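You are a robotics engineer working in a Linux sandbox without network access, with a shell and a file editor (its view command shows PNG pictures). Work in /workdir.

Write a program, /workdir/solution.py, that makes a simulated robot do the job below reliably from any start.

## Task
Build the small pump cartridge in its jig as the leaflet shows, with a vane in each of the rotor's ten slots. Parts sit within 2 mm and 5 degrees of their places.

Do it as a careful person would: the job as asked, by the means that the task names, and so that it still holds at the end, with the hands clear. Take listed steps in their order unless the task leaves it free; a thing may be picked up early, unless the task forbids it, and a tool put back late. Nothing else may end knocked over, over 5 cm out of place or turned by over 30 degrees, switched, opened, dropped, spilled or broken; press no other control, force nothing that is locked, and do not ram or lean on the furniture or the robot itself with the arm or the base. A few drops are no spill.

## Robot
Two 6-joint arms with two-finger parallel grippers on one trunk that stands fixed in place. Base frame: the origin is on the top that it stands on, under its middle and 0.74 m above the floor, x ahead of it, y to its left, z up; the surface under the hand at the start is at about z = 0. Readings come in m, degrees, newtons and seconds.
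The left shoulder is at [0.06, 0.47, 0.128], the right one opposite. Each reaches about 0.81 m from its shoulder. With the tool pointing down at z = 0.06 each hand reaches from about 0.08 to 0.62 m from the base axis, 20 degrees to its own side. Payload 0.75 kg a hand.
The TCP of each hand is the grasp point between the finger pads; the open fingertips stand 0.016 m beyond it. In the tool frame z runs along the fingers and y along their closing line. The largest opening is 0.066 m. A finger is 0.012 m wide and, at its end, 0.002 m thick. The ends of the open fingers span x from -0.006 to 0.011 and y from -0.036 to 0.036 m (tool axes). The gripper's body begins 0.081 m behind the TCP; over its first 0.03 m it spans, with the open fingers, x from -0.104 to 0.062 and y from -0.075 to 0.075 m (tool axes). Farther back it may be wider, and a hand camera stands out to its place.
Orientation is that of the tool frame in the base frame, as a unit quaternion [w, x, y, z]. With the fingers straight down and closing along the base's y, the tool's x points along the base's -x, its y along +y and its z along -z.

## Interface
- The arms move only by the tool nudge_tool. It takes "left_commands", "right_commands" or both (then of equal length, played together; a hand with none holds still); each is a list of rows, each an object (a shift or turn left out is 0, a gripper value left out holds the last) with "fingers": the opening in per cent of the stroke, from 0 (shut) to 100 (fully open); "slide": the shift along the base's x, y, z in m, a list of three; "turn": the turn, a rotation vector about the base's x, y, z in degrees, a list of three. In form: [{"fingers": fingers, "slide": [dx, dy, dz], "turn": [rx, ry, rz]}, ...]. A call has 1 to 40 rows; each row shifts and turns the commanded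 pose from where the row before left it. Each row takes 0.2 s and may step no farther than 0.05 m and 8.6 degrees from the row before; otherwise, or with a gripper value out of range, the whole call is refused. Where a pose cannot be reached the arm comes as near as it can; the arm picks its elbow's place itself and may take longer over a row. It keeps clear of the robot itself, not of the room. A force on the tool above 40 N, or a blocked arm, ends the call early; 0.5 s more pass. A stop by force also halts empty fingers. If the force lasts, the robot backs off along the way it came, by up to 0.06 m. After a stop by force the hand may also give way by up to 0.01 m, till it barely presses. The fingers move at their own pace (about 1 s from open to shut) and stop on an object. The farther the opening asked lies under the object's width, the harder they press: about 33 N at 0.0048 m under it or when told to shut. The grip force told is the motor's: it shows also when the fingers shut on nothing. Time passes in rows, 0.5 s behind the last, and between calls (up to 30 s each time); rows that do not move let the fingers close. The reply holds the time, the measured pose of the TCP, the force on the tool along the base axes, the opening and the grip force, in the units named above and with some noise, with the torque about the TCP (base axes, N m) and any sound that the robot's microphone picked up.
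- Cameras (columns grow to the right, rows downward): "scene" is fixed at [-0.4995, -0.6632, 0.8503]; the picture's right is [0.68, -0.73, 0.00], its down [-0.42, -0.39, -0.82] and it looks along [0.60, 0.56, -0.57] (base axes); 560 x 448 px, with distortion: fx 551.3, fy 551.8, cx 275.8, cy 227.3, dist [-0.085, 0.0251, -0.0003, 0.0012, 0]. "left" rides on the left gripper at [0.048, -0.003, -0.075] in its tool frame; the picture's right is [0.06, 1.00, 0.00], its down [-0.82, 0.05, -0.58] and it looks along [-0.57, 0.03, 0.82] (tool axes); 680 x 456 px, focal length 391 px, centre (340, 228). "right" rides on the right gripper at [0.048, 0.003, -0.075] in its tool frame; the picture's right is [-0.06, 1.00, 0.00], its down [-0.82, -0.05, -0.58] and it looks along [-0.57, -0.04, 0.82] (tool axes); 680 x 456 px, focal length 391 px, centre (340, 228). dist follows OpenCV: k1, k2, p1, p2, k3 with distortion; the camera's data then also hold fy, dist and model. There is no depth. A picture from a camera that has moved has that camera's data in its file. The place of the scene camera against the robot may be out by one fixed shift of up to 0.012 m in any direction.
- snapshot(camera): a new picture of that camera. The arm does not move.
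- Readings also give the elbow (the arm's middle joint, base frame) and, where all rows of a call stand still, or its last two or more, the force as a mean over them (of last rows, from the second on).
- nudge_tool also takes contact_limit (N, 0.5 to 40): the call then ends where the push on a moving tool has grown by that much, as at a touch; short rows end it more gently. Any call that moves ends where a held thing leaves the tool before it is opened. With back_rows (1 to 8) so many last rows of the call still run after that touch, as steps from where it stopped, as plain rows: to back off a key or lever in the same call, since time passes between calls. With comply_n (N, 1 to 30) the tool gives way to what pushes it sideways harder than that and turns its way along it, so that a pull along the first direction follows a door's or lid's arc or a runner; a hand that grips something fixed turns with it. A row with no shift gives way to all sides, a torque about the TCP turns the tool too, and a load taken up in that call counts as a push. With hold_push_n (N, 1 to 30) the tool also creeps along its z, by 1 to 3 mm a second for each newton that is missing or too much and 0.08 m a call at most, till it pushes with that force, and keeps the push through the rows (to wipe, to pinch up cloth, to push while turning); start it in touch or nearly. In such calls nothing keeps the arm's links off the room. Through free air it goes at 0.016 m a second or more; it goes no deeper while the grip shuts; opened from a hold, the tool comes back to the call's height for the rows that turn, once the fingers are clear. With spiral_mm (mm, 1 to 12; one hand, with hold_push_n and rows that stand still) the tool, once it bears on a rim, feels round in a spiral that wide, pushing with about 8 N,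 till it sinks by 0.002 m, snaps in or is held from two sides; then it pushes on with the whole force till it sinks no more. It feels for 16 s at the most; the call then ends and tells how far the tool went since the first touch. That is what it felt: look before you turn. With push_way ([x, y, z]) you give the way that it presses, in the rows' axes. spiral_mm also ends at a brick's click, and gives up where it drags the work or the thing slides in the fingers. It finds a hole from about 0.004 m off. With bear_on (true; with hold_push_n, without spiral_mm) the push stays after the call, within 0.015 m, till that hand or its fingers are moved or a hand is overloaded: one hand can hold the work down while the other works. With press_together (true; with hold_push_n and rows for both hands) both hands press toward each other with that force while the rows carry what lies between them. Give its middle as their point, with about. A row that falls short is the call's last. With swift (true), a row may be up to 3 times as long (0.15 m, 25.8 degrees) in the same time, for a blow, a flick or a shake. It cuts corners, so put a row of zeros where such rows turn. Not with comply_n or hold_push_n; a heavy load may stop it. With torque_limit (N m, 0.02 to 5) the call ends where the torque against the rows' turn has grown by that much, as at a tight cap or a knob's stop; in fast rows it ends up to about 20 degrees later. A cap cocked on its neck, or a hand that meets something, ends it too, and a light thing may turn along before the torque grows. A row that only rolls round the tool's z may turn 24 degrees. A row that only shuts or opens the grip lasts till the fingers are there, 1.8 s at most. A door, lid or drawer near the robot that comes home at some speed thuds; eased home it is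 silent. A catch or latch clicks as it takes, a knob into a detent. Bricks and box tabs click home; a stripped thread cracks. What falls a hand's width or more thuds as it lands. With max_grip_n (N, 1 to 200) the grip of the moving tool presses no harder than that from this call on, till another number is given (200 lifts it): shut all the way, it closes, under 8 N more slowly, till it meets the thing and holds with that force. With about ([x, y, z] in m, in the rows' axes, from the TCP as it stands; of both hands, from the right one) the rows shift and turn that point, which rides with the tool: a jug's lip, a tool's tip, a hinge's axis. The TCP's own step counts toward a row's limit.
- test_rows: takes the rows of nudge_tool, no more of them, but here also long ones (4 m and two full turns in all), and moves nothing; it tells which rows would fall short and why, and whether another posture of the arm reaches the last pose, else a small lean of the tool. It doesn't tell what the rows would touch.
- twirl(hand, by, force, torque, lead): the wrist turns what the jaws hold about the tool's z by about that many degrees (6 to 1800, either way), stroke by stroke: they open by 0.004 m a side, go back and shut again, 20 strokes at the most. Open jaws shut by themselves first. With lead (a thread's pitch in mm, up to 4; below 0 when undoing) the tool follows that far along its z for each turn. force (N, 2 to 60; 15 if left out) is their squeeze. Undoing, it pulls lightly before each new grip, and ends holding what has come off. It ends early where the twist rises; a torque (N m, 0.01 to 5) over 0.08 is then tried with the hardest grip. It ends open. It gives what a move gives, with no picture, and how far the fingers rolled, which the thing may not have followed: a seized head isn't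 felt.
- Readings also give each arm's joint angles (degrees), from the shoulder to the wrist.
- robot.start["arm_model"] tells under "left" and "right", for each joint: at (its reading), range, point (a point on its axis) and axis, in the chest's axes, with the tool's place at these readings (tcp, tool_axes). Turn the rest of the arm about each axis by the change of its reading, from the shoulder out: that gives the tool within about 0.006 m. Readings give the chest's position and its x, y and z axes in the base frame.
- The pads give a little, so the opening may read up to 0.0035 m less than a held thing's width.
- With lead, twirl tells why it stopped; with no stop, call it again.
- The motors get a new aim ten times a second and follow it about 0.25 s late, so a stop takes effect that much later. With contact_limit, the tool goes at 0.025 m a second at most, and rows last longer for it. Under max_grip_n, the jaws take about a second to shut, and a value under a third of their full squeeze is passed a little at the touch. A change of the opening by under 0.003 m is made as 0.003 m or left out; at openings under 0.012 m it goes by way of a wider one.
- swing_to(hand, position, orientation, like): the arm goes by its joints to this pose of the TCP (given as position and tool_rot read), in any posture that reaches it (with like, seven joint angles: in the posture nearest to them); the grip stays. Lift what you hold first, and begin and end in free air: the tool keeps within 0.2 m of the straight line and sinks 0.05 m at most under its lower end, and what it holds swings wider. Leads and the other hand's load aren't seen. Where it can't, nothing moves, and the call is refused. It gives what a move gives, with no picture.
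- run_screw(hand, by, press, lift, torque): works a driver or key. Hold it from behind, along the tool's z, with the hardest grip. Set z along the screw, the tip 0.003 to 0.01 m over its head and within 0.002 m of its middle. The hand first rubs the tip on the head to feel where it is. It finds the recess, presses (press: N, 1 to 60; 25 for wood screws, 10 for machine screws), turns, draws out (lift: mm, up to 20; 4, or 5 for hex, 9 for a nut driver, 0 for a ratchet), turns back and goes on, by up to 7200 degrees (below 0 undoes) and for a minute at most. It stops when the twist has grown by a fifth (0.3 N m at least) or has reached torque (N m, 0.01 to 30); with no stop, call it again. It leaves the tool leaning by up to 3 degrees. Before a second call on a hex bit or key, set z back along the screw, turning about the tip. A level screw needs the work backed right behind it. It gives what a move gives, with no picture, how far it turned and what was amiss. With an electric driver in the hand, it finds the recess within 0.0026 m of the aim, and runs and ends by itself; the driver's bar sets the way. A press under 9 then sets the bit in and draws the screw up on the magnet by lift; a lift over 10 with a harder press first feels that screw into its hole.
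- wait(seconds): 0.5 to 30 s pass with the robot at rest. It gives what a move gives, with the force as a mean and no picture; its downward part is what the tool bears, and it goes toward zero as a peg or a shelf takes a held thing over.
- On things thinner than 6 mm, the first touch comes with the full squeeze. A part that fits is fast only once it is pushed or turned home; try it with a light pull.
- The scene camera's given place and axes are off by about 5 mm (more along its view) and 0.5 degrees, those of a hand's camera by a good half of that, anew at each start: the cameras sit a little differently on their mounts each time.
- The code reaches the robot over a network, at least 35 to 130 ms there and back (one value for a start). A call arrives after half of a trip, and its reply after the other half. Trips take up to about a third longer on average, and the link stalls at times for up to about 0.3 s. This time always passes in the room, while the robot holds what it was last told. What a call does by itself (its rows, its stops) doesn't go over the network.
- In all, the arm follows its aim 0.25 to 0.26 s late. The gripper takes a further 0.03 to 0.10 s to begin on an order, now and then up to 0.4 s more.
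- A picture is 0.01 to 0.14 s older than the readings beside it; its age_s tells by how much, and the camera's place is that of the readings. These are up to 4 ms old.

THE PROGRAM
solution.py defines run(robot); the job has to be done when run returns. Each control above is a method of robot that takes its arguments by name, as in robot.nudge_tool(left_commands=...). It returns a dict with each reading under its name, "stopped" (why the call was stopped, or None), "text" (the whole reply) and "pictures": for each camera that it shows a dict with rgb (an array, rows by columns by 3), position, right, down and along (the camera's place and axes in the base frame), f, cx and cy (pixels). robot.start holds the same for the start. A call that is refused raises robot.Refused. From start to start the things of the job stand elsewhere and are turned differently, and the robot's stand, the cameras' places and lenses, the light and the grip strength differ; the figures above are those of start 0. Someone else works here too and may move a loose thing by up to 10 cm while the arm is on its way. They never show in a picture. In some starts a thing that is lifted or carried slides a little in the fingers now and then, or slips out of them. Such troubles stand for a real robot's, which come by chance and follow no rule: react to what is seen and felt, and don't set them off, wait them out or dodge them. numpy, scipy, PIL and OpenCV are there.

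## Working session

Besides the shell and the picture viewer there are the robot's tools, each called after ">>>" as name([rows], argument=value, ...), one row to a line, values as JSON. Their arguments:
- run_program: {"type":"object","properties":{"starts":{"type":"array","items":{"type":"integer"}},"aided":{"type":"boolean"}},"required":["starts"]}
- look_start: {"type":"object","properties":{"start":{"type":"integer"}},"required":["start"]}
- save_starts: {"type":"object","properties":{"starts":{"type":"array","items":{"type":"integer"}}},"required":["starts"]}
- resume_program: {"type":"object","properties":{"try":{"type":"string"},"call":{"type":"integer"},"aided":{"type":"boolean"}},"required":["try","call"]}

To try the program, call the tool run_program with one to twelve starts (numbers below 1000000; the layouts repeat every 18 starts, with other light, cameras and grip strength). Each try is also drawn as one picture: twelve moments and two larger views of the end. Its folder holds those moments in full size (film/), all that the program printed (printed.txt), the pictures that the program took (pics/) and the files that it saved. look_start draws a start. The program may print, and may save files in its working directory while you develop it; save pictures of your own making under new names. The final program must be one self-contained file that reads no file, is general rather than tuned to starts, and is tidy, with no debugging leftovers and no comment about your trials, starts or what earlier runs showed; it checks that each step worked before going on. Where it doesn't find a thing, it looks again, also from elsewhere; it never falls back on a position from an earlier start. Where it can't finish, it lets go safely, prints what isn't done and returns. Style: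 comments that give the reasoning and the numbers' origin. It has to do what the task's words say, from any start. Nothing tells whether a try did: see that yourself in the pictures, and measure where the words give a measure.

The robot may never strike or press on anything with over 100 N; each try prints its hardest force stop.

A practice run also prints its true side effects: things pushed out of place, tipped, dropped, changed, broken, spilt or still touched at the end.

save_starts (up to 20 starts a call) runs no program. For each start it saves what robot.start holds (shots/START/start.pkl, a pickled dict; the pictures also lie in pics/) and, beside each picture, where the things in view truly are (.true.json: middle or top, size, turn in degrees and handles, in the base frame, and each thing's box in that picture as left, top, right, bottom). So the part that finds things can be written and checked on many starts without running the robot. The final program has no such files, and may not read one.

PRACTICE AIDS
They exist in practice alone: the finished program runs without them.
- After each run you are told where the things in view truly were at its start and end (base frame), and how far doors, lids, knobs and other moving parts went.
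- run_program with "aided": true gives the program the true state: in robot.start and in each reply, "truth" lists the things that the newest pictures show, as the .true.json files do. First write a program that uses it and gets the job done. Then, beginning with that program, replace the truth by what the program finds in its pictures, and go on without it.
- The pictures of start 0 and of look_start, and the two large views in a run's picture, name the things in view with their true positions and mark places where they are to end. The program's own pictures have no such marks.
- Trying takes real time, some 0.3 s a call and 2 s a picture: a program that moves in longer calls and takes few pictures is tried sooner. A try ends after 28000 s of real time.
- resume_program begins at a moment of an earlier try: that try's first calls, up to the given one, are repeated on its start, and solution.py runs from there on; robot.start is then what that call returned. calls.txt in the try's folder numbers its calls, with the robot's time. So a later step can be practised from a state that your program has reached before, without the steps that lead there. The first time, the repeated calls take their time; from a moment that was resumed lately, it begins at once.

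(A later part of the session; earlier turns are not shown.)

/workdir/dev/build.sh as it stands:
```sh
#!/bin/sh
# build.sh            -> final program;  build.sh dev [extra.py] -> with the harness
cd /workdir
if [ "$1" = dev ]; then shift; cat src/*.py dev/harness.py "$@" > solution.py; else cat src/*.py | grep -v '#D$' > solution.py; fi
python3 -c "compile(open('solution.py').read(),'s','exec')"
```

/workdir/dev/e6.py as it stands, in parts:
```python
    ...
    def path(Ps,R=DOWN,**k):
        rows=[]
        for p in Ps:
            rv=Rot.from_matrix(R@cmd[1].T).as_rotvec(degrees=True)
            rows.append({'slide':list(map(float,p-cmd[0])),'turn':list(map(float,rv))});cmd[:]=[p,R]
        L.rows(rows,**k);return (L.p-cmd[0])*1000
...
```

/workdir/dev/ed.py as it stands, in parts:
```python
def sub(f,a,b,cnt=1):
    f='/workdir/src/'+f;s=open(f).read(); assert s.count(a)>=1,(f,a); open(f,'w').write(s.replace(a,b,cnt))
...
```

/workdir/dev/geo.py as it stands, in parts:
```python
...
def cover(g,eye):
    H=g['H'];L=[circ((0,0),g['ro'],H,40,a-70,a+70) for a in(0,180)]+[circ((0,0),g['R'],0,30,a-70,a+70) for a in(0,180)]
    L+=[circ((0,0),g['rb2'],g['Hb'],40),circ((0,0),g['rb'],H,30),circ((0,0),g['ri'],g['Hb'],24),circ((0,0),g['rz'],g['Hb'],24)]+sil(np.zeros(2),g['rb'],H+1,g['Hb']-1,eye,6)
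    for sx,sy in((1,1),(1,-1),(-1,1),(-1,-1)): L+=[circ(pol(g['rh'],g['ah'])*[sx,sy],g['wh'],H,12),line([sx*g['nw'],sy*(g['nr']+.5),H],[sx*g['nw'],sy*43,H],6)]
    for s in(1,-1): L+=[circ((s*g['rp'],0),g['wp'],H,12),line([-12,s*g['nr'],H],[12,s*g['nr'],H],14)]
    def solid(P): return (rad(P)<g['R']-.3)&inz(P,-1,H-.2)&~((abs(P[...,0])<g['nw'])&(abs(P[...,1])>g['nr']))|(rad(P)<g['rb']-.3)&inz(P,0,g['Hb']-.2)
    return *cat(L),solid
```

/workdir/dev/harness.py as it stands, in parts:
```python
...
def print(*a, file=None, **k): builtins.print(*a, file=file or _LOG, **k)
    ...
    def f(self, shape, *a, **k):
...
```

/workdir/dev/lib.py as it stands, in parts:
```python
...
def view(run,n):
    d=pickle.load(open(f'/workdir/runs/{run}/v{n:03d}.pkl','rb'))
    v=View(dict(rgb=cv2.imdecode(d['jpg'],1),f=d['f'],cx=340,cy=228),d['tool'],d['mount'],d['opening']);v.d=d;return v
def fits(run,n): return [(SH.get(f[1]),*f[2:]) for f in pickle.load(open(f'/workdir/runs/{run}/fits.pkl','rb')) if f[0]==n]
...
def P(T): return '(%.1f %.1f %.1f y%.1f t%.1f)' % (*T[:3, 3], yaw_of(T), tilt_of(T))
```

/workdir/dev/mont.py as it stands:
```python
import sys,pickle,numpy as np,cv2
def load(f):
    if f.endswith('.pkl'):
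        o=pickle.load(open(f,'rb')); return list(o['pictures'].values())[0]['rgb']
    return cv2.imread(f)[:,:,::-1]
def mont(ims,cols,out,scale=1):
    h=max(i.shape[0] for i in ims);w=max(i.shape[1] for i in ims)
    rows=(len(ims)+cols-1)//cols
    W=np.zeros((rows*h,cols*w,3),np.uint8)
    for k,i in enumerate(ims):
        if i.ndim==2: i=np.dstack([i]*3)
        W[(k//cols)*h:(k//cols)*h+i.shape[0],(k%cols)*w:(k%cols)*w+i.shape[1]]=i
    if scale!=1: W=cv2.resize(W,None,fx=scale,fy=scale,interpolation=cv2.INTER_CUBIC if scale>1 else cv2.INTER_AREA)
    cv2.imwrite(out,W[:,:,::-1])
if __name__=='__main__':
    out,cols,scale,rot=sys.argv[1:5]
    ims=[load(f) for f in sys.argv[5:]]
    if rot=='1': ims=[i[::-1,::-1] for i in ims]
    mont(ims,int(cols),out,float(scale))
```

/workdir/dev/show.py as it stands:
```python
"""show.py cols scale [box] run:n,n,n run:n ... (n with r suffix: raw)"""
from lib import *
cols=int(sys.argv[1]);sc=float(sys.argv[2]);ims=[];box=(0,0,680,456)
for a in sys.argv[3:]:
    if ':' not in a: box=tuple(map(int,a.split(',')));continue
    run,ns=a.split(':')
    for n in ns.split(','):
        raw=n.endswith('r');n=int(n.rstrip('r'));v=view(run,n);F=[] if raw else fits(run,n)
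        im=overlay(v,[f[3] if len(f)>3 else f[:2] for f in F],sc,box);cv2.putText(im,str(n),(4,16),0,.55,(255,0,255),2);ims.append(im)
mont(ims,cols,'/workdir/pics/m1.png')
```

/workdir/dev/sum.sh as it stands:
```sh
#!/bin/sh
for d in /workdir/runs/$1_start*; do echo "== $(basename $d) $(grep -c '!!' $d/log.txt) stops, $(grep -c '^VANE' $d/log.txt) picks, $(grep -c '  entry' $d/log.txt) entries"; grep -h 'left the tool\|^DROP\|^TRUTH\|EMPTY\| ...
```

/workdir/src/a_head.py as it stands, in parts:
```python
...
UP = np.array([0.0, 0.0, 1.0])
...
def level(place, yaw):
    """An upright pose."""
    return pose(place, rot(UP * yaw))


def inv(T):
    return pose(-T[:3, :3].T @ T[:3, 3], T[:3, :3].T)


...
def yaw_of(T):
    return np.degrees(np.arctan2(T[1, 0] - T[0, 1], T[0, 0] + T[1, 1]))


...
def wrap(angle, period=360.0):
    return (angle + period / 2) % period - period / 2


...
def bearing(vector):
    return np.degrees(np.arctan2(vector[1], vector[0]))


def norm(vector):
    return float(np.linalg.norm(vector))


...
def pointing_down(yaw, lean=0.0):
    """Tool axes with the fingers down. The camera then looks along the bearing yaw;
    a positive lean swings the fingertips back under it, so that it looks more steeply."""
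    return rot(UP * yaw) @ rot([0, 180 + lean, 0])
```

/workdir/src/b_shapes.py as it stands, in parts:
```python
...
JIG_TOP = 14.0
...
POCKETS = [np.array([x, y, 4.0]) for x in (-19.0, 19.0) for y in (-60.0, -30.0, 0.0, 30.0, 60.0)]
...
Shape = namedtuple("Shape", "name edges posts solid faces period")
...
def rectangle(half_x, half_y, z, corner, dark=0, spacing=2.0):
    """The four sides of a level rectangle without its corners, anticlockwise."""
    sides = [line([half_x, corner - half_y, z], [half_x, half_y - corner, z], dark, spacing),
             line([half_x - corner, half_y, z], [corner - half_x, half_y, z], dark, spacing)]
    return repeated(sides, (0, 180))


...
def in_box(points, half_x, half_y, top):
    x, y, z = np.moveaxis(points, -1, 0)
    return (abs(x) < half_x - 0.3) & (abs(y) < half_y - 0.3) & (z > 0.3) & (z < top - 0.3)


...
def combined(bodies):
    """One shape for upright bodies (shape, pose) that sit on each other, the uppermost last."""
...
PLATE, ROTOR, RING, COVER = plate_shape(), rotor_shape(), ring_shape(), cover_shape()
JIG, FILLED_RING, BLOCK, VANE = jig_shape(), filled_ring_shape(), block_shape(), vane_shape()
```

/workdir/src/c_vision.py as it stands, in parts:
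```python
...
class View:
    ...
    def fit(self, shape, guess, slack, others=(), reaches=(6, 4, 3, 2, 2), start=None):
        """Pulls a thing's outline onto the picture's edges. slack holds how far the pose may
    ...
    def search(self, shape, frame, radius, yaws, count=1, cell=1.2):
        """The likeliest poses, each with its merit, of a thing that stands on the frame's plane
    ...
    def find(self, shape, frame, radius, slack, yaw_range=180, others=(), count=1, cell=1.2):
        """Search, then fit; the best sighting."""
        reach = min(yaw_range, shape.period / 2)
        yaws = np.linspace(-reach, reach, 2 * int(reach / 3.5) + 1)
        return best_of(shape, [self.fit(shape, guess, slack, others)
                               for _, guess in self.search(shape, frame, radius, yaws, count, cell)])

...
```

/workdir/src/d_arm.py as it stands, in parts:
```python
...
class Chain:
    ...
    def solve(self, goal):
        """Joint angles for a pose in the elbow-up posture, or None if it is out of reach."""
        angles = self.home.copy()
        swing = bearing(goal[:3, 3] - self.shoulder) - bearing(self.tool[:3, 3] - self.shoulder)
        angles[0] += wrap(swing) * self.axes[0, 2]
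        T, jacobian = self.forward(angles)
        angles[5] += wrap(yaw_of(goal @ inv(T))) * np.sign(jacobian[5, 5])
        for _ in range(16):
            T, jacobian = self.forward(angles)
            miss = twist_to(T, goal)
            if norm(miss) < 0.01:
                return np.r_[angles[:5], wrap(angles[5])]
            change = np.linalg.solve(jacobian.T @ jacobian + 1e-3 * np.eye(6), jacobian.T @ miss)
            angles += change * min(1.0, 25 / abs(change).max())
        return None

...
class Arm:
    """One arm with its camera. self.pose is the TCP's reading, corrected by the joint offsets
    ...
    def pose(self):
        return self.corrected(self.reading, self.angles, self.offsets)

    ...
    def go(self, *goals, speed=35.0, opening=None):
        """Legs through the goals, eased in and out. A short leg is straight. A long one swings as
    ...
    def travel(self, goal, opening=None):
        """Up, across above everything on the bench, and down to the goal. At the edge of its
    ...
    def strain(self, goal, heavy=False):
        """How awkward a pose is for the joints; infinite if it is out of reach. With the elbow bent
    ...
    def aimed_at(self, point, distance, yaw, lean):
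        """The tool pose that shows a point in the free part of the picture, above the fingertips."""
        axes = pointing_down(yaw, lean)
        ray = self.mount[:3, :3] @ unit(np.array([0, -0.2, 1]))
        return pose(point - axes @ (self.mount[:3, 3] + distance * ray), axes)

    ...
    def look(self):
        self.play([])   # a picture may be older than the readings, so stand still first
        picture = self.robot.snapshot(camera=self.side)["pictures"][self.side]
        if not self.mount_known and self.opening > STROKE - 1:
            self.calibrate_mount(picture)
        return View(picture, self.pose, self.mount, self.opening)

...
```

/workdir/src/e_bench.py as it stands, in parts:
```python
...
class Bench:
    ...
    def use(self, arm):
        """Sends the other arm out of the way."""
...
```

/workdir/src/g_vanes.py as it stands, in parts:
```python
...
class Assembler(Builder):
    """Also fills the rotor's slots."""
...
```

View /workdir/pics/m1.png

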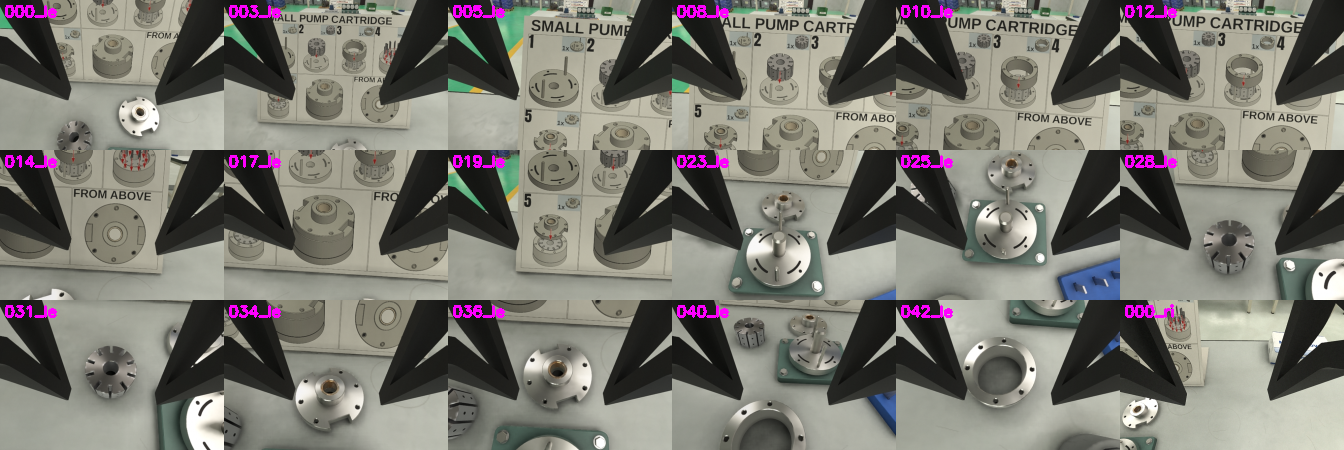

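```bash
cd /workdir && cat dev/ed.py && cd dev && python3 - <<'E'
from ed import *
sub('d_arm.py','''        angles = self.home.copy()
        swing = bearing(goal[:3, 3] - self.shoulder) - bearing(self.tool[:3, 3] - self.shoulder)
        angles[0] += wrap(swing) * self.axes[0, 2]
''','''        angles = np.array([bearing(goal[:3, 3] - self.shoulder) * self.axes[0, 2], 0, 80, 0, 100, 0])
''')
E
cd /workdir; cat > dev/x10.py <<'E'

def run(robot):
    b=Assembler(robot);a=b.arms[1];b.use(a)
    for p,d,yaw in (((610,-70,195),150,0),((600,-70,180),120,10),((590,-70,180),100,10)):
        for lean in (-30,-20,-40):
            T=a.aimed_at(np.array(p,float),d,yaw,lean)
            if a.strain(T)<1e9: break
        else: print('none');continue
        a.travel(T,opening=66);a.look()
    a.travel(pose([300,-100,200],pointing_down(0)))
    for yaw in (19,109,-71):
        T=a.aimed_at(np.array([193,-118,30.]),125,yaw,-20)
        if a.strain(T)<1e9: a.travel(T);a.look()
E
dev/build.sh dev dev/x10.py; python3 - <<'E'
import sys; sys.path.insert(0,'/workdir/dev')
from lib import *
class R: pass
for s in (0,4,40):
    R.start=pickle.load(open(f'/workdir/shots/{s}/start.pkl','rb'));a=Arm(R,'left');r=Arm(R,'right')
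    print(s,[None if (q:=x.chain.solve(pose(p,pointing_down(y,l)))) is None else q.round(0) for x,p,y,l in((a,(260,200,150),0,0),(a,(400,100,100),-90,-20),(r,(260,-100,100),90,-30))])
E
```

```text
def sub(f,a,b,cnt=1):
    f='/workdir/src/'+f;s=open(f).read(); assert s.count(a)>=1,(f,a); open(f,'w').write(s.replace(a,b,cnt))
def between(f,a,b,new):
    f='/workdir/src/'+f;s=open(f).read(); i=s.index(a); j=s.index(b,i) if b else len(s); open(f,'w').write(s[:i]+new+s[j:])
0 [array([ 53.,  -2., 108.,   0.,  74.,  53.]), array([ 42.,  23.,  86.,  17.,  59., -56.]), array([ 53.,   3., 117.,  29.,  39., -56.])]
4 [array([ 53.,  -2., 108.,   0.,  74.,  53.]), array([ 42.,  22.,  86.,  17.,  59., -56.]), array([ 54.,   3., 117.,  29.,  38., -56.])]
40 [array([ 53.,  -2., 108.,   0.,  75.,  53.]), array([ 42.,  23.,  86.,  17.,  59., -56.]), array([ 53.,   3., 117.,  29.,  39., -56.])]
```

>>> run_program(starts=[0])

```text
start 0: the program ran to its end; ended at 14 s after 7 calls; force stops 0; side effects: none; picture: runs/027_start0/film.png
truly, at the start (base frame, m): slotted rotor middle [0.333, 0.179, 0.017], turned 109.0 degrees; small cam ring middle [0.122, 0.123, 0.017], turned 135.0 degrees; inlet cover middle [0.39, 0.047, 0.014], turned 22.0 degrees; small vane middle [0.156, -0.067, 0.021], turned 19.0 degrees; small vane middle [0.166, -0.096, 0.021], turned 19.0 degrees; small vane middle [0.175, -0.124, 0.021], turned 19.0 degrees; small vane middle [0.185, -0.152, 0.021], turned 19.0 degrees; small vane middle [0.195, -0.181, 0.021], turned 19.0 degrees; small vane middle [0.192, -0.055, 0.021], turned 19.0 degrees; small vane middle [0.201, -0.083, 0.021], turned 19.0 degrees; small vane middle [0.211, -0.112, 0.021], turned 19.0 degrees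; small vane middle [0.221, -0.14, 0.021], turned 19.0 degrees; small vane middle [0.231, -0.168, 0.021], turned 19.0 degrees; outlet plate middle [0.27, 0.05, 0.041], turned -90.0 degrees; leaflet middle [0.573, 0.087, 0.133], turned -91.0 degrees; vane block middle [0.193, -0.118, 0.008], turned -71.0 degrees
truly, at the end (base frame, m): slotted rotor middle [0.333, 0.179, 0.017], turned 109.0 degrees; small cam ring middle [0.122, 0.123, 0.017], turned 135.0 degrees; inlet cover middle [0.39, 0.047, 0.014], turned 22.0 degrees; small vane middle [0.156, -0.067, 0.021], turned 19.0 degrees; small vane middle [0.166, -0.096, 0.021], turned 19.0 degrees; small vane middle [0.175, -0.124, 0.021], turned 19.0 degrees; small vane middle [0.185, -0.152, 0.021], turned 19.0 degrees; small vane middle [0.195, -0.181, 0.021], turned 19.0 degrees; small vane middle [0.192, -0.055, 0.021], turned 19.0 degrees; small vane middle [0.201, -0.083, 0.021], turned 19.0 degrees; small vane middle [0.211, -0.112, 0.021], turned 19.0 degrees; small vane middle [0.221, -0.14, 0.021], turned 19.0 degrees; small vane middle [0.231, -0.168, 0.021], turned 19.0 degrees; vane block middle [0.193, -0.118, 0.008], turned -71.0 degrees; outlet plate middle [0.27, 0.05, 0.041], turned -90.0 degrees; leaflet middle [0.573, 0.087, 0.133], turned -91.0 degrees
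```

```bash
cd /workdir && cat runs/027_start0/log.txt; ls runs/027_start0; python3 dev/show.py 2 1.0 027_start0:1r,2r 2>&1 | tail -1
```

```text
 v0 fit fingers (0.6 -0.4 -0.4 y-0.1 t0.2) sc 0.96 n114
 v0 fit fingers (-1.0 3.6 3.6 y-0.1 t0.2) sc 0.95 n114
none
none
none
calls.txt
film
film.png
fits.pkl
log.txt
moves.txt
pics
printed.txt
solution.py
v001.pkl
FileNotFoundError: [Errno 2] No such file or directory: '/workdir/runs/027_start0/v002.pkl'
```

```bash
cd /workdir; cat > dev/x10.py <<'E'

def run(robot):
    b=Assembler(robot);a=b.arms[1];b.use(a)
    for p,d,yaw in (((610,-70,195),170,10),((600,-70,180),130,20),((590,-70,180),115,25)):
        for lean in (-30,-40,-50,-60,-70):
            T=a.aimed_at(np.array(p,float),d,yaw,lean)
            if a.strain(T)<1e9: break
        else: print('none');continue
        a.go(T,opening=66);a.look()
    a.go(pose([300,-100,200],pointing_down(0)))
    for yaw in (19,64,109,154,-26):
        for lean in (-20,-30,-10):
            T=a.aimed_at(np.array([193,-118,30.]),135,yaw,lean)
            if a.strain(T)<1e9 and T[2,3]>60: a.travel(T);a.look();break
E
dev/build.sh dev dev/x10.py
```

```text
(no output)
```

>>> run_program(starts=[0])

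```text
start 0: the program ran to its end; ended at 33 s after 22 calls; force stops 0; side effects: none; picture: runs/028_start0/film.png
truly, at the start (base frame, m): slotted rotor middle [0.333, 0.179, 0.017], turned 109.0 degrees; small cam ring middle [0.122, 0.123, 0.017], turned 135.0 degrees; inlet cover middle [0.39, 0.047, 0.014], turned 22.0 degrees; small vane middle [0.156, -0.067, 0.021], turned 19.0 degrees; small vane middle [0.166, -0.096, 0.021], turned 19.0 degrees; small vane middle [0.175, -0.124, 0.021], turned 19.0 degrees; small vane middle [0.185, -0.152, 0.021], turned 19.0 degrees; small vane middle [0.195, -0.181, 0.021], turned 19.0 degrees; small vane middle [0.192, -0.055, 0.021], turned 19.0 degrees; small vane middle [0.201, -0.083, 0.021], turned 19.0 degrees; small vane middle [0.211, -0.112, 0.021], turned 19.0 degrees; small vane middle [0.221, -0.14, 0.021], turned 19.0 degrees; small vane middle [0.231, -0.168, 0.021], turned 19.0 degrees; outlet plate middle [0.27, 0.05, 0.041], turned -90.0 degrees; leaflet middle [0.573, 0.087, 0.133], turned -91.0 degrees; vane block middle [0.193, -0.118, 0.008], turned -71.0 degrees
truly, at the end (base frame, m): slotted rotor middle [0.333, 0.179, 0.017], turned 109.0 degrees; small cam ring middle [0.122, 0.123, 0.017], turned 135.0 degrees; inlet cover middle [0.39, 0.047, 0.014], turned 22.0 degrees; small vane middle [0.156, -0.067, 0.021], turned 19.0 degrees; small vane middle [0.166, -0.096, 0.021], turned 19.0 degrees; small vane middle [0.175, -0.124, 0.021], turned 19.0 degrees; small vane middle [0.185, -0.152, 0.021], turned 19.0 degrees; small vane middle [0.195, -0.181, 0.021], turned 19.0 degrees; small vane middle [0.192, -0.055, 0.021], turned 19.0 degrees; small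 vane middle [0.201, -0.083, 0.021], turned 19.0 degrees; small vane middle [0.211, -0.112, 0.021], turned 19.0 degrees; small vane middle [0.221, -0.14, 0.021], turned 19.0 degrees; small vane middle [0.231, -0.168, 0.021], turned 19.0 degrees; vane block middle [0.193, -0.118, 0.008], turned -71.0 degrees; outlet plate middle [0.27, 0.05, 0.041], turned -90.0 degrees; leaflet middle [0.584, 0.089, 0.133], turned -88.0 degrees
```

```bash
cd /workdir && tail -3 runs/028_start0/log.txt; ls runs/028_start0; python3 dev/show.py 3 2.0 220,170,460,400 028_start0:1r,2r,3r,4r,5r,6r 2>&1 | tail -1
```

```text
 v0 fit fingers (0.6 -0.4 -0.4 y-0.1 t0.2) sc 0.96 n114
 v0 fit fingers (-1.0 3.6 3.6 y-0.1 t0.2) sc 0.95 n114
calls.txt
film
film.png
fits.pkl
log.txt
moves.txt
pics
printed.txt
solution.py
v001.pkl
v002.pkl
v003.pkl
v004.pkl
v005.pkl
v006.pkl
```

View /workdir/pics/m1.png

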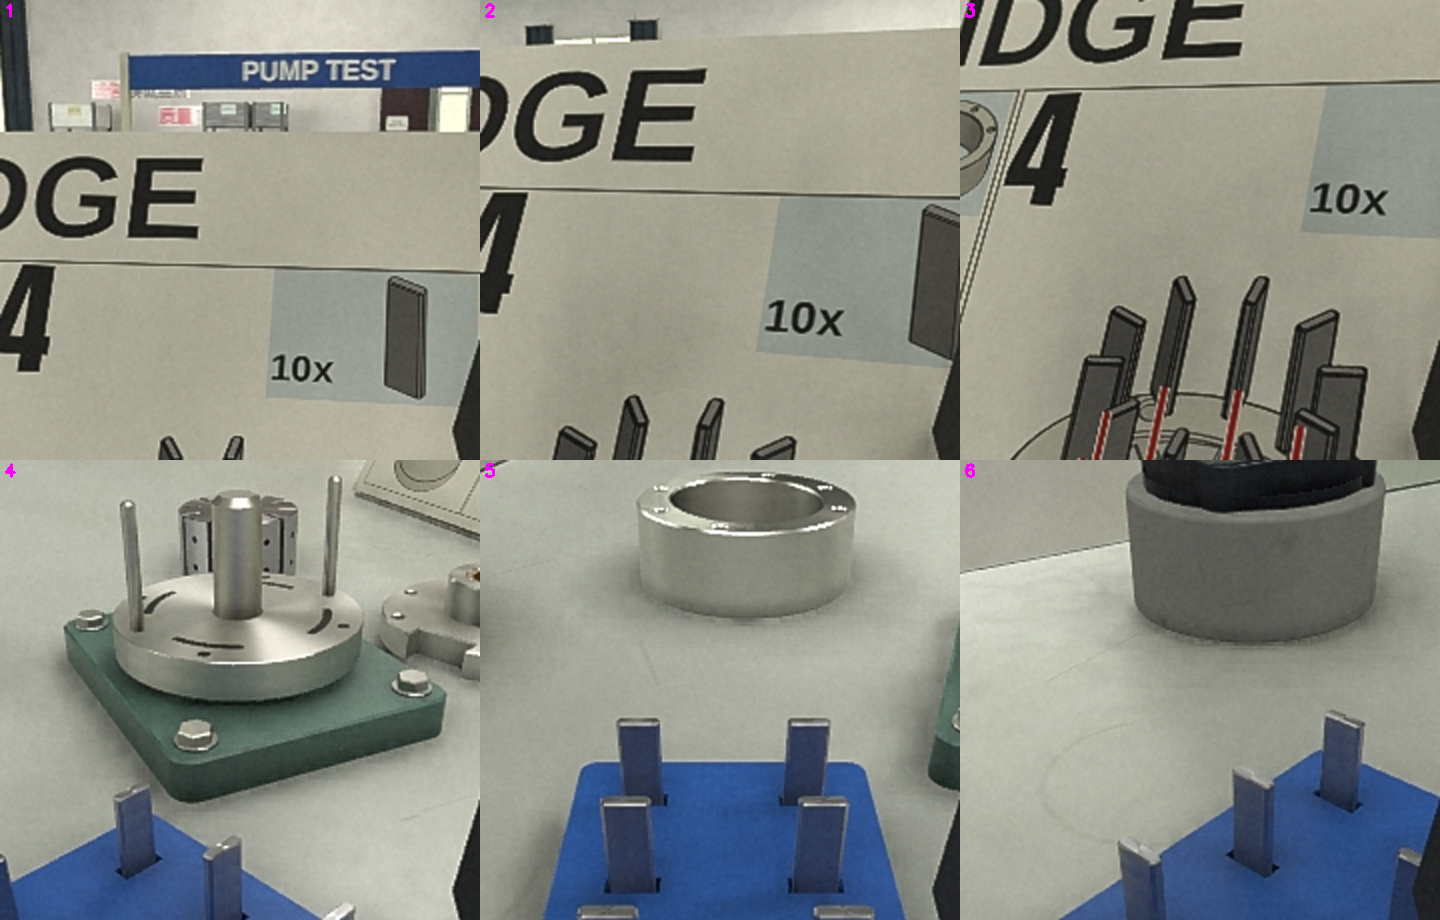

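```bash
cd /workdir && for f in runs/0{17,18,19,20,21,22,23,24,25}_start*/log.txt; do grep -n -B3 'left the tool\|slipped' $f | grep -v DROP | grep -A0 'left the tool\|Slip' | sed "s|^|$(dirname $f | cut -c6-) |" | cut -c1-170; done; echo; dev/sum.sh 024 | grep -v STATION; dev/sum.sh 021 | grep -v STATION
```

```text
021_start10 13: !! t124.3 right stopped in row 4 (right hand): the held thing left the tool; the commanded pose is now the measured one {} (320.3 -65.9 156.2)
022_start10 14: !! t337.9 left stopped in row 4 (left hand): the held thing left the tool; the commanded pose is now the measured one {'heard': 'thud'} (229.6 53.7 210.3)
023_start4 40: !! t391.8 right stopped in row 18 (right hand): the held thing left the tool; the commanded pose is now the measured one {} (356.0 -21.5 71.4)
023_start4 41: !! t393.3 right stopped in row 5 (right hand): the held thing left the tool; the commanded pose is now the measured one {} (359.8 -21.7 78.4)
024_start35 347: !! t954.3 left stopped in row 3 (left hand): the held thing left the tool; the commanded pose is now the measured one {} (255.4 37.5 154.8)
025_start42 194: !! t388.1 left stopped in row 8 (left hand): the held thing left the tool; the commanded pose is now the measured one {} (274.7 48.8 138.6)
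025_start52 13: !! t136.6 right stopped in row 9 (right hand): the held thing left the tool; the commanded pose is now the measured one {} (297.9 9.6 68.9)

== 024_start10 0 stops, 0 picks, 5 entries
 1 The ring: it does not go in.
 1 <run_path>.Trouble: the rotor's slots cannot be made out
== 024_start15 0 stops, 10 picks, 16 entries
 1 EMPTY []
 1 DONE time 971.8 25.545904125
== 024_start16 0 stops, 9 picks, 15 entries
21 A vane: no arm reaches both the vanes and the jig.
 1 EMPTY [np.float64(324.0)]
 1 The cover: it is no longer where it was.
 1 DONE time 1943.9 55.0629259
== 024_start18 0 stops, 10 picks, 13 entries
 1 EMPTY []
 1 The cover: it is no longer where it was.
 1 DONE time 964.8 28.809259274
== 024_start23 1 stops, 10 picks, 14 entries
 1 EMPTY []
 1 DONE time 946.6 28.563338534
== 024_start24 0 stops, 10 picks, 15 entries
 1 EMPTY []
 1 DONE time 859.8 22.325399692
== 024_start28 0 stops, 0 picks, 3 entries
 1 <run_path>.Trouble: the rotor's slots cannot be made out
== 024_start31 0 stops, 10 picks, 13 entries
 1 EMPTY []
 1 DONE time 940.8 24.118486872
== 024_start32 0 stops, 10 picks, 14 entries
 1 EMPTY []
 1 DONE time 839.0 22.675656768
== 024_start35 1 stops, 10 picks, 14 entries
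 1 EMPTY []
 1 The cover: the fingers shut to 0.0 mm instead of 36.6 mm.
 1  !! t954.3 left stopped in row 3 (left hand): the held thing left the tool; the commanded pose is now the measured one {} (255.4 37.5 154.8)
 1 The cover: it slipped out of the fingers.
 2 The cover: cannot find the cover.
 1 DONE time 1512.3 47.246907319
== 024_start4 0 stops, 10 picks, 15 entries
 1 EMPTY []
 1 DONE time 940.8 28.472959588
== 024_start8 12 stops, 10 picks, 13 entries
 1 The ring: the fingers do not get down beside it.
 1 EMPTY []
 1 DONE time 886.3 26.317154838
== 021_start1 0 stops, 10 picks, 17 entries
 1 EMPTY []
 1 DONE time 984.7 21.656247137
== 021_start10 7 stops, 0 picks, 3 entries
 1  !! t124.3 right stopped in row 4 (right hand): the held thing left the tool; the commanded pose is now the measured one {} (320.3 -65.9 156.2)
 1 The rotor: it slipped out of the fingers.
 1 The ring: it does not sit in the fingers as it should.
 1 The ring: it slipped out of the fingers.
 4 The ring: cannot find the ring.
 1 <run_path>.Trouble: the ring could not be built in
== 021_start11 0 stops, 10 picks, 13 entries
 1 EMPTY []
 1 DONE time 898.8 27.935272156
== 021_start12 0 stops, 10 picks, 13 entries
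 1 The rotor: it is no longer where it was.
 1 EMPTY []
 1 DONE time 860.8 28.429245991
== 021_start15 0 stops, 8 picks, 17 entries
 1 <run_path>.Trouble: it does not sit in the fingers as it should
== 021_start16 8 stops, 0 picks, 0 entries
 1 The rotor: the right arm does not get there: stopped in row 4 (right hand): the force on the tool passed its limit at 40 N (the readings are from afte
 1 <run_path>.Trouble: the right arm does not get there: stopped in row 4 (right hand): the force on the tool passed its limit at 40 N (the readings are 
 1 <run_path>.Trouble: the right arm does not get there: stopped in row 5 (right hand): the force on the tool passed its limit at 40 N (the readings are 
== 021_start2 2 stops, 10 picks, 13 entries
 1 EMPTY []
 1 DONE time 846.7 24.822281576
== 021_start3 0 stops, 10 picks, 13 entries
 1 EMPTY []
 1 DONE time 880.7 20.532034568
== 021_start4 26 stops, 0 picks, 0 entries
 1 The rotor: it is no longer where it was.
 1 The rotor: the right arm does not get there: stopped in row 4 (right hand): the force on the tool passed its limit at 40 N (the readings are from afte
 1 The rotor: the right arm does not get there: stopped in row 9 (right hand): the force on the tool passed its limit at 40 N (the readings are from afte
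 1 The rotor: the right arm does not get there: stopped in row 8 (right hand): the force on the tool passed its limit at 40 N (the readings are from afte
 1 The rotor: the right arm does not get there: stopped in row 15 (right hand): the force on the tool passed its limit at 40 N (the readings are from aft
 1 The rotor: the right arm does not get there: stopped in row 7 (right hand): the force on the tool passed its limit at 40 N (the readings are from afte
 1 <run_path>.Trouble: the rotor could not be built in
== 021_start7 0 stops, 10 picks, 13 entries
 1 EMPTY []
 1 DONE time 812.7 24.459052907
== 021_start8 73 stops, 0 picks, 1 entries
 6 The ring: the fingers do not get down beside it.
 1 <run_path>.Trouble: the ring could not be built in
== 021_start9 3 stops, 10 picks, 13 entries
 1 EMPTY []
 1 DONE time 880.3 24.776332453
```

```bash
cd /workdir && for p in "025_start52 136.6" "024_start35 954.3" "025_start42 388.1" "021_start10 124.3" "023_start4 391.8"; do set -- $p; echo == $1; grep -B7 -A1 " t$2 " runs/$1/moves.txt | cut -c1-130; done; sed -n 335,350p runs/024_start35/log.txt | cut -c1-140
```

```text
== 025_start52
53 t125.9 r (296.8 11.5 55.9) F[3. 4. 1.] w66.1 g0 sent 2 [-5.8 -2.3  0.5 -0.1  0.4  0.3]  
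54 t127.1 r (295.7 9.6 54.2) F[4. 6. 0.] w66.1 g0 sent 2 [-1.4 -1.2  2.2 -0.1 -0.1  0.6]  
55 t129.3 r (294.5 8.9 35.0) F[0. 1. 3.] w66.1 g0 sent 7 [  0.2  -1.  -28.1  -0.8   0.5  -0.1]  
56 t130.7 r (295.4 9.3 31.5) F[0. 1. 4.] w66.1 g0 sent 3 [ 2.  -0.3 -4.2  0.  -0.4 -0.6]  
57 t131.9 r (295.5 9.2 31.4) F[0. 2. 6.] w61.9 g26 sent 0  op0.0 
58 t132.7 r (295.5 9.2 31.4) F[1. 2. 5.] w61.9 g25 sent 0   
59 t133.4 r (295.5 9.2 31.4) F[0. 2. 6.] w61.9 g26 sent 0   
60 t136.6 r (297.9 9.6 68.9) F[2. 4. 1.] w0.0 g20 sent 9 [ 2.1  4.2 61.3  1.4 -0.7 -0.1]  
61 t138.0 r (296.8 9.0 68.6) F[-2. -4. -1.] w14.0 g0 sent 0  op14.0 
== 024_start35
492 t944.4 l (263.8 46.7 103.9) F[ 3. -1.  8.] w37.7 g27 sent 3 [-0.9 -1.5  0.   0.1  0.  -0. ]  
493 t946.1 l (263.7 46.3 103.9) F[-2. 11.  4.] w37.7 g27 sent 5 [ 0.2 -2.8 -0.2  0.7  0.4  0.1]  
494 t947.5 l (263.7 46.2 103.9) F[-3. 11.  5.] w37.7 g27 sent 3 [-0.5 -1.3 -0.1  0.3  0.1  0.1]  
495 t948.6 l (263.7 46.1 103.9) F[-2. 11.  6.] w37.7 g27 sent 2 [ 0.3 -0.9  0.   0.3  0.1  0. ]  
496 t950.0 l (263.6 45.7 103.8) F[-4. 16.  7.] w37.7 g27 sent 3 [ 0.5 -1.4  0.  -0.  -0.   0. ]  
497 t951.1 l (263.6 45.4 103.6) F[-5. 16.  8.] w37.7 g27 sent 2 [ 0.5 -1.1 -0.1  0.2  0.1  0. ]  
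498 t952.9 l (260.5 44.5 114.8) F[ -2.  10. -16.] w37.7 g27 sent 5 [ 0.  -0.1 33.2 -1.  -0.5 -0.2]  
499 t954.3 l (255.4 37.5 154.8) F[-1.  0. -1.] w0.0 g21 sent 7 [ 9.5 70.6 18.6 -1.9  0.6  0.7]  
500 t955.5 l (255.4 37.6 155.0) F[-4.  6. -3.] w13.9 g0 sent 0  op14.0 
== 025_start42
188 t379.1 l (273.4 51.3 107.7) F[ 1. -1.  3.] w51.7 g0 sent 5 [  1.7   2.6 -15.2   0.8  -0.1   0.8]  
189 t380.2 l (274.7 52.0 104.8) F[ 1. -2.  4.] w51.7 g0 sent 2 [-0.2 -0.7 -3.5  0.1 -0.2 -0.7]  
190 t381.4 l (272.8 52.2 102.8) F[-4.  9. -2.] w51.7 g0 sent 2 [-1.3 -3.7  3.4 -0.4  0.5  0.6]  
191 t382.5 l (274.4 49.9 102.7) F[-3.  8.  0.] w51.7 g0 sent 2 [ 2.9 -2.5  0.2 -0.6 -0.9 -1. ]  
192 t383.7 l (274.5 49.3 102.9) F[-2.  4.  0.] w37.7 g22 sent 0  op0.0 
193 t384.4 l (274.5 49.2 102.9) F[-3.  5.  0.] w37.7 g22 sent 0   
194 t385.2 l (274.5 49.1 102.9) F[-3.  5.  1.] w37.7 g22 sent 0   
195 t388.1 l (274.7 48.8 138.6) F[-2.  5. -1.] w0.0 g16 sent 9 [-1.1  0.3 55.  -0.8 -0.1 -0.1]  
196 t389.6 l (274.8 49.3 138.5) F[-2.  4. -1.] w13.9 g0 sent 0  op14.0 
== 021_start10
53 t114.6 r (322.6 -67.3 37.5) F[-5. -7. -0.] w65.9 g0 sent 3 [-0.2  7.9  1.   1.1  0.1  0.9]  
54 t115.9 r (322.4 -67.4 33.9) F[1. 2. 3.] w65.9 g0 sent 3 [-2.4 -5.  -6.9 -1.   0.1 -0.4]  
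55 t117.1 r (320.7 -69.7 33.6) F[ 4.  6. -2.] w65.9 g0 sent 2 [-0.9 -1.5  7.9  0.1 -0.2  0. ]  
56 t118.2 r (320.5 -69.6 33.6) F[ 6. 10.  1.] w61.4 g33 sent 0  op0.0 
57 t119.0 r (320.5 -69.7 33.7) F[ 6. 11.  2.] w61.4 g33 sent 0   
58 t121.5 r (318.4 -69.7 64.2) F[  2.   1. -12.] w61.4 g33 sent 9 [ 1.4  4.4 51.   1.1 -0.2  0.5]  
59 t122.3 r (318.5 -69.5 64.6) F[  2.   2. -12.] w61.4 g32 sent 0   
60 t124.3 r (320.3 -65.9 156.2) F[-2. -2. -2.] w0.0 g26 sent 11 [-90.   93.2  67.8   1.7  -0.3  25.7]  
61 t125.5 r (320.7 -65.1 156.1) F[3. 4. 2.] w14.1 g0 sent 0  op14.0 
== 023_start4
122 t373.3 r (353.3 -25.1 25.9) F[ 7. 12.  6.] w62.8 g33 sent 56 [ 10.5  11.2 167.9  14.6  -9.3   0.7]  
123 t374.7 r (357.7 -20.0 20.6) F[ -7. -14.  25.] w63.8 g32 sent 3 [  0.   0. -40.   0.   0.   0.]  
124 t376.1 r (352.4 -25.8 25.7) F[ -7. -15.  -4.] w62.4 g33 sent 3 [ 0.  0. 40.  0.  0.  0.]  
125 t380.3 r (353.0 -27.0 26.0) F[ 6. 11.  2.] w62.3 g33 sent 57 [ 11.2  12.1 159.9  14.4  -8.8   0.8]  
126 t383.9 r (352.5 -28.0 25.9) F[ 7. 12.  5.] w62.3 g33 sent 57 [ 10.9  15.6 167.7  14.9  -9.1   0.9]  
127 t385.2 r (348.6 -68.8 26.3) F[14. 10. -2.] w62.3 g32 sent 2 [-22.  -33.4   0.    0.    0.    0. ]  
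128 t387.0 r (358.3 -32.4 29.2) F[ -8. -15.  -1.] w60.6 g33 sent 2 [22.  33.4  0.   0.   0.   0. ]  
129 t391.8 r (356.0 -21.5 71.4) F[3. 4. 1.] w33.1 g33 sent 56 [  1.9  23.4 167.8  15.9  -8.8   0.2]  
130 t393.3 r (359.8 -21.7 78.4) F[-5. -9. -2.] w0.0 g26 sent 41 [  8.9  10.8 126.9  10.8  -6.6   1.1]  
  feel [-0.75  1.3 ] [ 1.61 -0.3   2.55 -1.68 -1.5  -0.12] [ 0.1 -0.4 13.6]
  feel [-0.75  1.3 ] [ 1.63 -0.29  2.51 -2.02 -1.74 -0.22] [ 1.6 -1.6 12.9]
  feel [-0.75  1.3 ] [ 1.69 -0.28  2.56 -2.35 -1.87 -0.32] [ 1.4 -1.8 12.5]
  feel [-1.5  0. ] [ 1.65 -0.24  2.48 -2.46 -1.99 -0.32] [ 2.7 -3.1 11.9]
  feel [-1.5  0. ] [ 1.52 -0.22  2.4  -2.57 -2.11 -0.31] [ 4.1 -2.4 11.5]
  feel [-1.5  0. ] [ 1.33  0.    2.21 -2.69 -2.11 -0.3 ] [ 4.  -3.1 10.7]
  feel [-0.75 -1.3 ] [ 1.32  0.1   2.21 -2.69 -2.11 -0.3 ] [ 3.2 -3.1 10.5]
  feel [-0.75 -1.3 ] [-0.1   1.04 -0.25 -2.46 -1.98 -0.07] [ 2.6 -0.8  7.8]
  feel [-0.75 -1.3 ] [-0.25  1.01 -0.36 -1.78 -1.72  0.03] [-2.5 11.3  4.1]
  feel [ 0.75 -1.3 ] [-0.42  1.23 -0.35 -1.22 -1.46  0.12] [-2.6 11.4  5.4]
  feel [ 0.75 -1.3 ] [-0.36  1.19 -0.37 -1.1  -1.57  0.12] [-2.4 10.7  5.6]
  feel [ 0.75 -1.3 ] [-0.54  1.18 -0.47 -0.42 -1.3   0.22] [-4.2 15.5  7.1]
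 !! t954.3 left stopped in row 3 (left hand): the held thing left the tool; the commanded pose is now the measured one {} (255.4 37.5 154.8)
The cover: it slipped out of the fingers.
 v76 find cover (268.9 45.0 70.6 y-3.9 t3.5) sc 0.55 n315
SEATED cover (0.3 0.3 72.7 y-0.2 t3.5) 0.5515811082224535
```

```bash
cd /workdir && cat > dev/t8.py <<'E'
from lib import *
import re
from multiprocessing import Pool
def one(run):
    L=open(f'/workdir/runs/{run}/log.txt').read().split('\n');stock=set(range(10));out=[];pend=None
    for l in L:
        m=re.match(r'VANE (\d+)',l)
        if m: pend=int(m[1])
        m=re.match(r' v(\d+) find block .* sc ([\d.]+)',l)
        if m and float(m[2])>.55:
            n=int(m[1]);v=view(run,n);B=[f for f in fits(run,n) if f[0] is BLOCK][-1][1]
            d=norm((v.camera-B)[:3,3])
            for k in range(10):
                T=B@level(POCKETS[k],0)
                s=v.fit(VANE,T,[.5,.5,.3,.5,.5,2],[(BLOCK,B)],reaches=(3,2,2))
                out.append((k in stock,s.score,s.seen,norm((v.camera-T)[:3,3]),pend is None))
            if pend is not None: stock.discard(pend);pend=None
    return out
if __name__=='__main__':
    runs=[r.split('/')[-1] for r in glob.glob('/workdir/runs/02[14]_start*')]
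    A=np.array([o for x in Pool(6).map(one,runs) for o in x],float)
    for lo,hi in((0,130),(130,170),(170,210),(210,260),(260,400)):
        for full in(1,0):
            m=(A[:,0]==full)&(A[:,3]>=lo)&(A[:,3]<hi)&(A[:,2]>=60)
            if m.any(): print(lo,hi,'full' if full else 'empty',m.sum(),np.percentile(A[m,1],[0,1,5,50,95,99,100]))
    print(np.percentile(A[:,2],[5,25,50,75,95]))
E
cd dev && nproc && time python3 t8.py
```

```text
2
130 170 full 204 [0.5  0.53 0.56 0.7  0.77 0.8  0.83]
130 170 empty 67 [-0.13 -0.07 -0.02  0.04  0.13  0.14  0.15]
170 210 full 435 [0.38 0.42 0.47 0.65 0.76 0.79 0.82]
170 210 empty 429 [-0.06 -0.05 -0.03  0.03  0.11  0.18  0.26]
210 260 full 184 [0.34 0.41 0.48 0.59 0.76 0.86 0.87]
210 260 empty 153 [-0.06 -0.06 -0.04 -0.    0.05  0.06  0.07]
260 400 full 2 [0.63 0.63 0.63 0.65 0.66 0.67 0.67]
[ 0. 32. 76. 79. 94.]
real	0m6.483s
user	0m11.619s
sys	0m0.361s
```

```bash
cd /workdir && cat > dev/t9.py <<'E'
from lib import *
import re,os
FOOT=Shape("foot",np.vstack([rectangle(51.7,64.7,JIG_TOP,corner=12),rectangle(51.7,64.7,2,corner=12,dark=1,spacing=4)]),[],lambda p:in_box(p,51.7,64.7,JIG_TOP),(JIG_TOP,),180)
FOOT2=FOOT._replace(edges=rectangle(51.7,64.7,JIG_TOP,corner=12))
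stack=combined([(PLATE,np.eye(4)),(FILLED_RING,level(UP*32,0)),(COVER,level(UP*66,0))])
for r in sorted(glob.glob('/workdir/runs/02[145]_start*')):
    run=r.split('/')[-1];L=open(r+'/log.txt').read()
    m=re.search(r'SEATED cover[^\n]*\n v(\d+) (?:fit|find) jig[^\n]*\n(?: v\d+ find jig[^\n]*\n)?DONE',L)
    if not m: continue
    n=int(m[1]);v=view(run,n);J=[f for f in fits(run,n) if f[0] is JIG][-1][1]
    o=[]
    for F in(FOOT,FOOT2):
        s=v.find(F,J,3,[1,1,1,.3,.3,10],25,[(stack,J)]);o.append('%5.1f sc %.2f n%d'%(yaw_of(inv(s.pose)@J),s.score,s.seen))
    print(run,o,P(J))
E
cd dev && python3 t9.py
```

```text
021_start1 ['  0.3 sc 0.74 n104', '  0.3 sc 0.74 n104'] (272.0 53.8 1.7 y1.1 t0.4)
021_start11 ['  0.5 sc 0.64 n38', '  0.5 sc 0.64 n38'] (273.1 159.5 2.3 y0.1 t0.2)
021_start12 ['  0.1 sc 0.65 n87', '  0.1 sc 0.65 n87'] (259.6 147.6 3.5 y-0.7 t0.3)
021_start2 [' -0.1 sc 0.64 n86', ' -0.1 sc 0.64 n86'] (275.2 153.0 1.6 y-0.3 t0.6)
021_start3 ['  1.0 sc 0.70 n48', '  1.0 sc 0.70 n48'] (225.9 151.1 0.8 y-0.7 t0.4)
021_start7 ['  0.2 sc 0.85 n119', '  0.2 sc 0.85 n119'] (258.0 148.5 1.2 y-0.3 t0.5)
021_start9 ['  0.3 sc 0.72 n52', '  0.3 sc 0.72 n52'] (265.2 152.0 1.8 y0.4 t0.5)
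024_start15 ['  0.4 sc 0.65 n45', '  0.4 sc 0.65 n45'] (270.6 48.9 1.8 y-0.3 t0.4)
024_start16 ['  1.2 sc 0.59 n70', '  1.2 sc 0.62 n61'] (168.7 1.0 2.6 y0.7 t0.3)
024_start18 ['  0.2 sc 0.65 n54', '  0.2 sc 0.65 n54'] (281.4 52.0 1.3 y1.0 t1.0)
024_start23 ['  0.2 sc 0.62 n99', '  0.2 sc 0.62 n99'] (275.6 153.3 2.3 y0.5 t0.9)
024_start24 ['  0.0 sc 0.55 n57', '  0.0 sc 0.55 n57'] (272.9 50.3 2.2 y-0.8 t0.5)
024_start31 [' -0.1 sc 0.65 n101', ' -0.1 sc 0.65 n101'] (260.9 50.4 1.2 y-0.6 t0.6)
024_start32 ['  0.0 sc 0.66 n64', '  0.0 sc 0.66 n64'] (222.9 100.1 1.3 y-0.6 t0.5)
024_start35 [' -0.4 sc 0.74 n98', ' -0.5 sc 0.82 n73'] (274.8 43.0 1.9 y-1.9 t0.6)
024_start4 [' -1.6 sc 0.73 n53', ' -1.6 sc 0.73 n53'] (270.6 -2.0 0.4 y-2.0 t0.3)
024_start8 ['  0.8 sc 0.70 n37', '  0.8 sc 0.70 n37'] (276.3 56.1 1.5 y0.8 t0.1)
025_start36 [' -0.5 sc 0.85 n124', ' -0.5 sc 0.85 n124'] (279.8 53.9 1.6 y-0.6 t0.8)
025_start38 [' -1.2 sc 0.69 n55', ' -1.2 sc 0.69 n55'] (277.4 151.2 1.4 y-1.2 t0.3)
025_start39 [' -0.6 sc 0.75 n96', ' -0.6 sc 0.75 n96'] (225.8 151.2 0.1 y-0.8 t0.6)
025_start41 [' -0.4 sc 0.84 n111', ' -0.4 sc 0.84 n111'] (277.6 151.3 2.4 y-0.6 t0.5)
025_start42 [' -0.9 sc 0.76 n35', ' -0.9 sc 0.76 n35'] (273.4 50.1 1.8 y-1.1 t0.2)
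025_start43 [' -0.8 sc 0.66 n57', ' -0.8 sc 0.66 n57'] (256.8 147.8 1.0 y-1.7 t0.3)
025_start46 ['  2.9 sc 0.92 n48', '  2.9 sc 0.92 n48'] (203.3 -54.9 -3.0 y2.5 t0.1)
025_start47 ['  7.2 sc 0.58 n88', '  7.2 sc 0.58 n88'] (271.6 159.0 1.9 y8.5 t0.7)
025_start50 [' -1.3 sc 0.67 n60', ' -1.3 sc 0.67 n60'] (222.5 100.7 2.4 y-2.3 t0.7)
```

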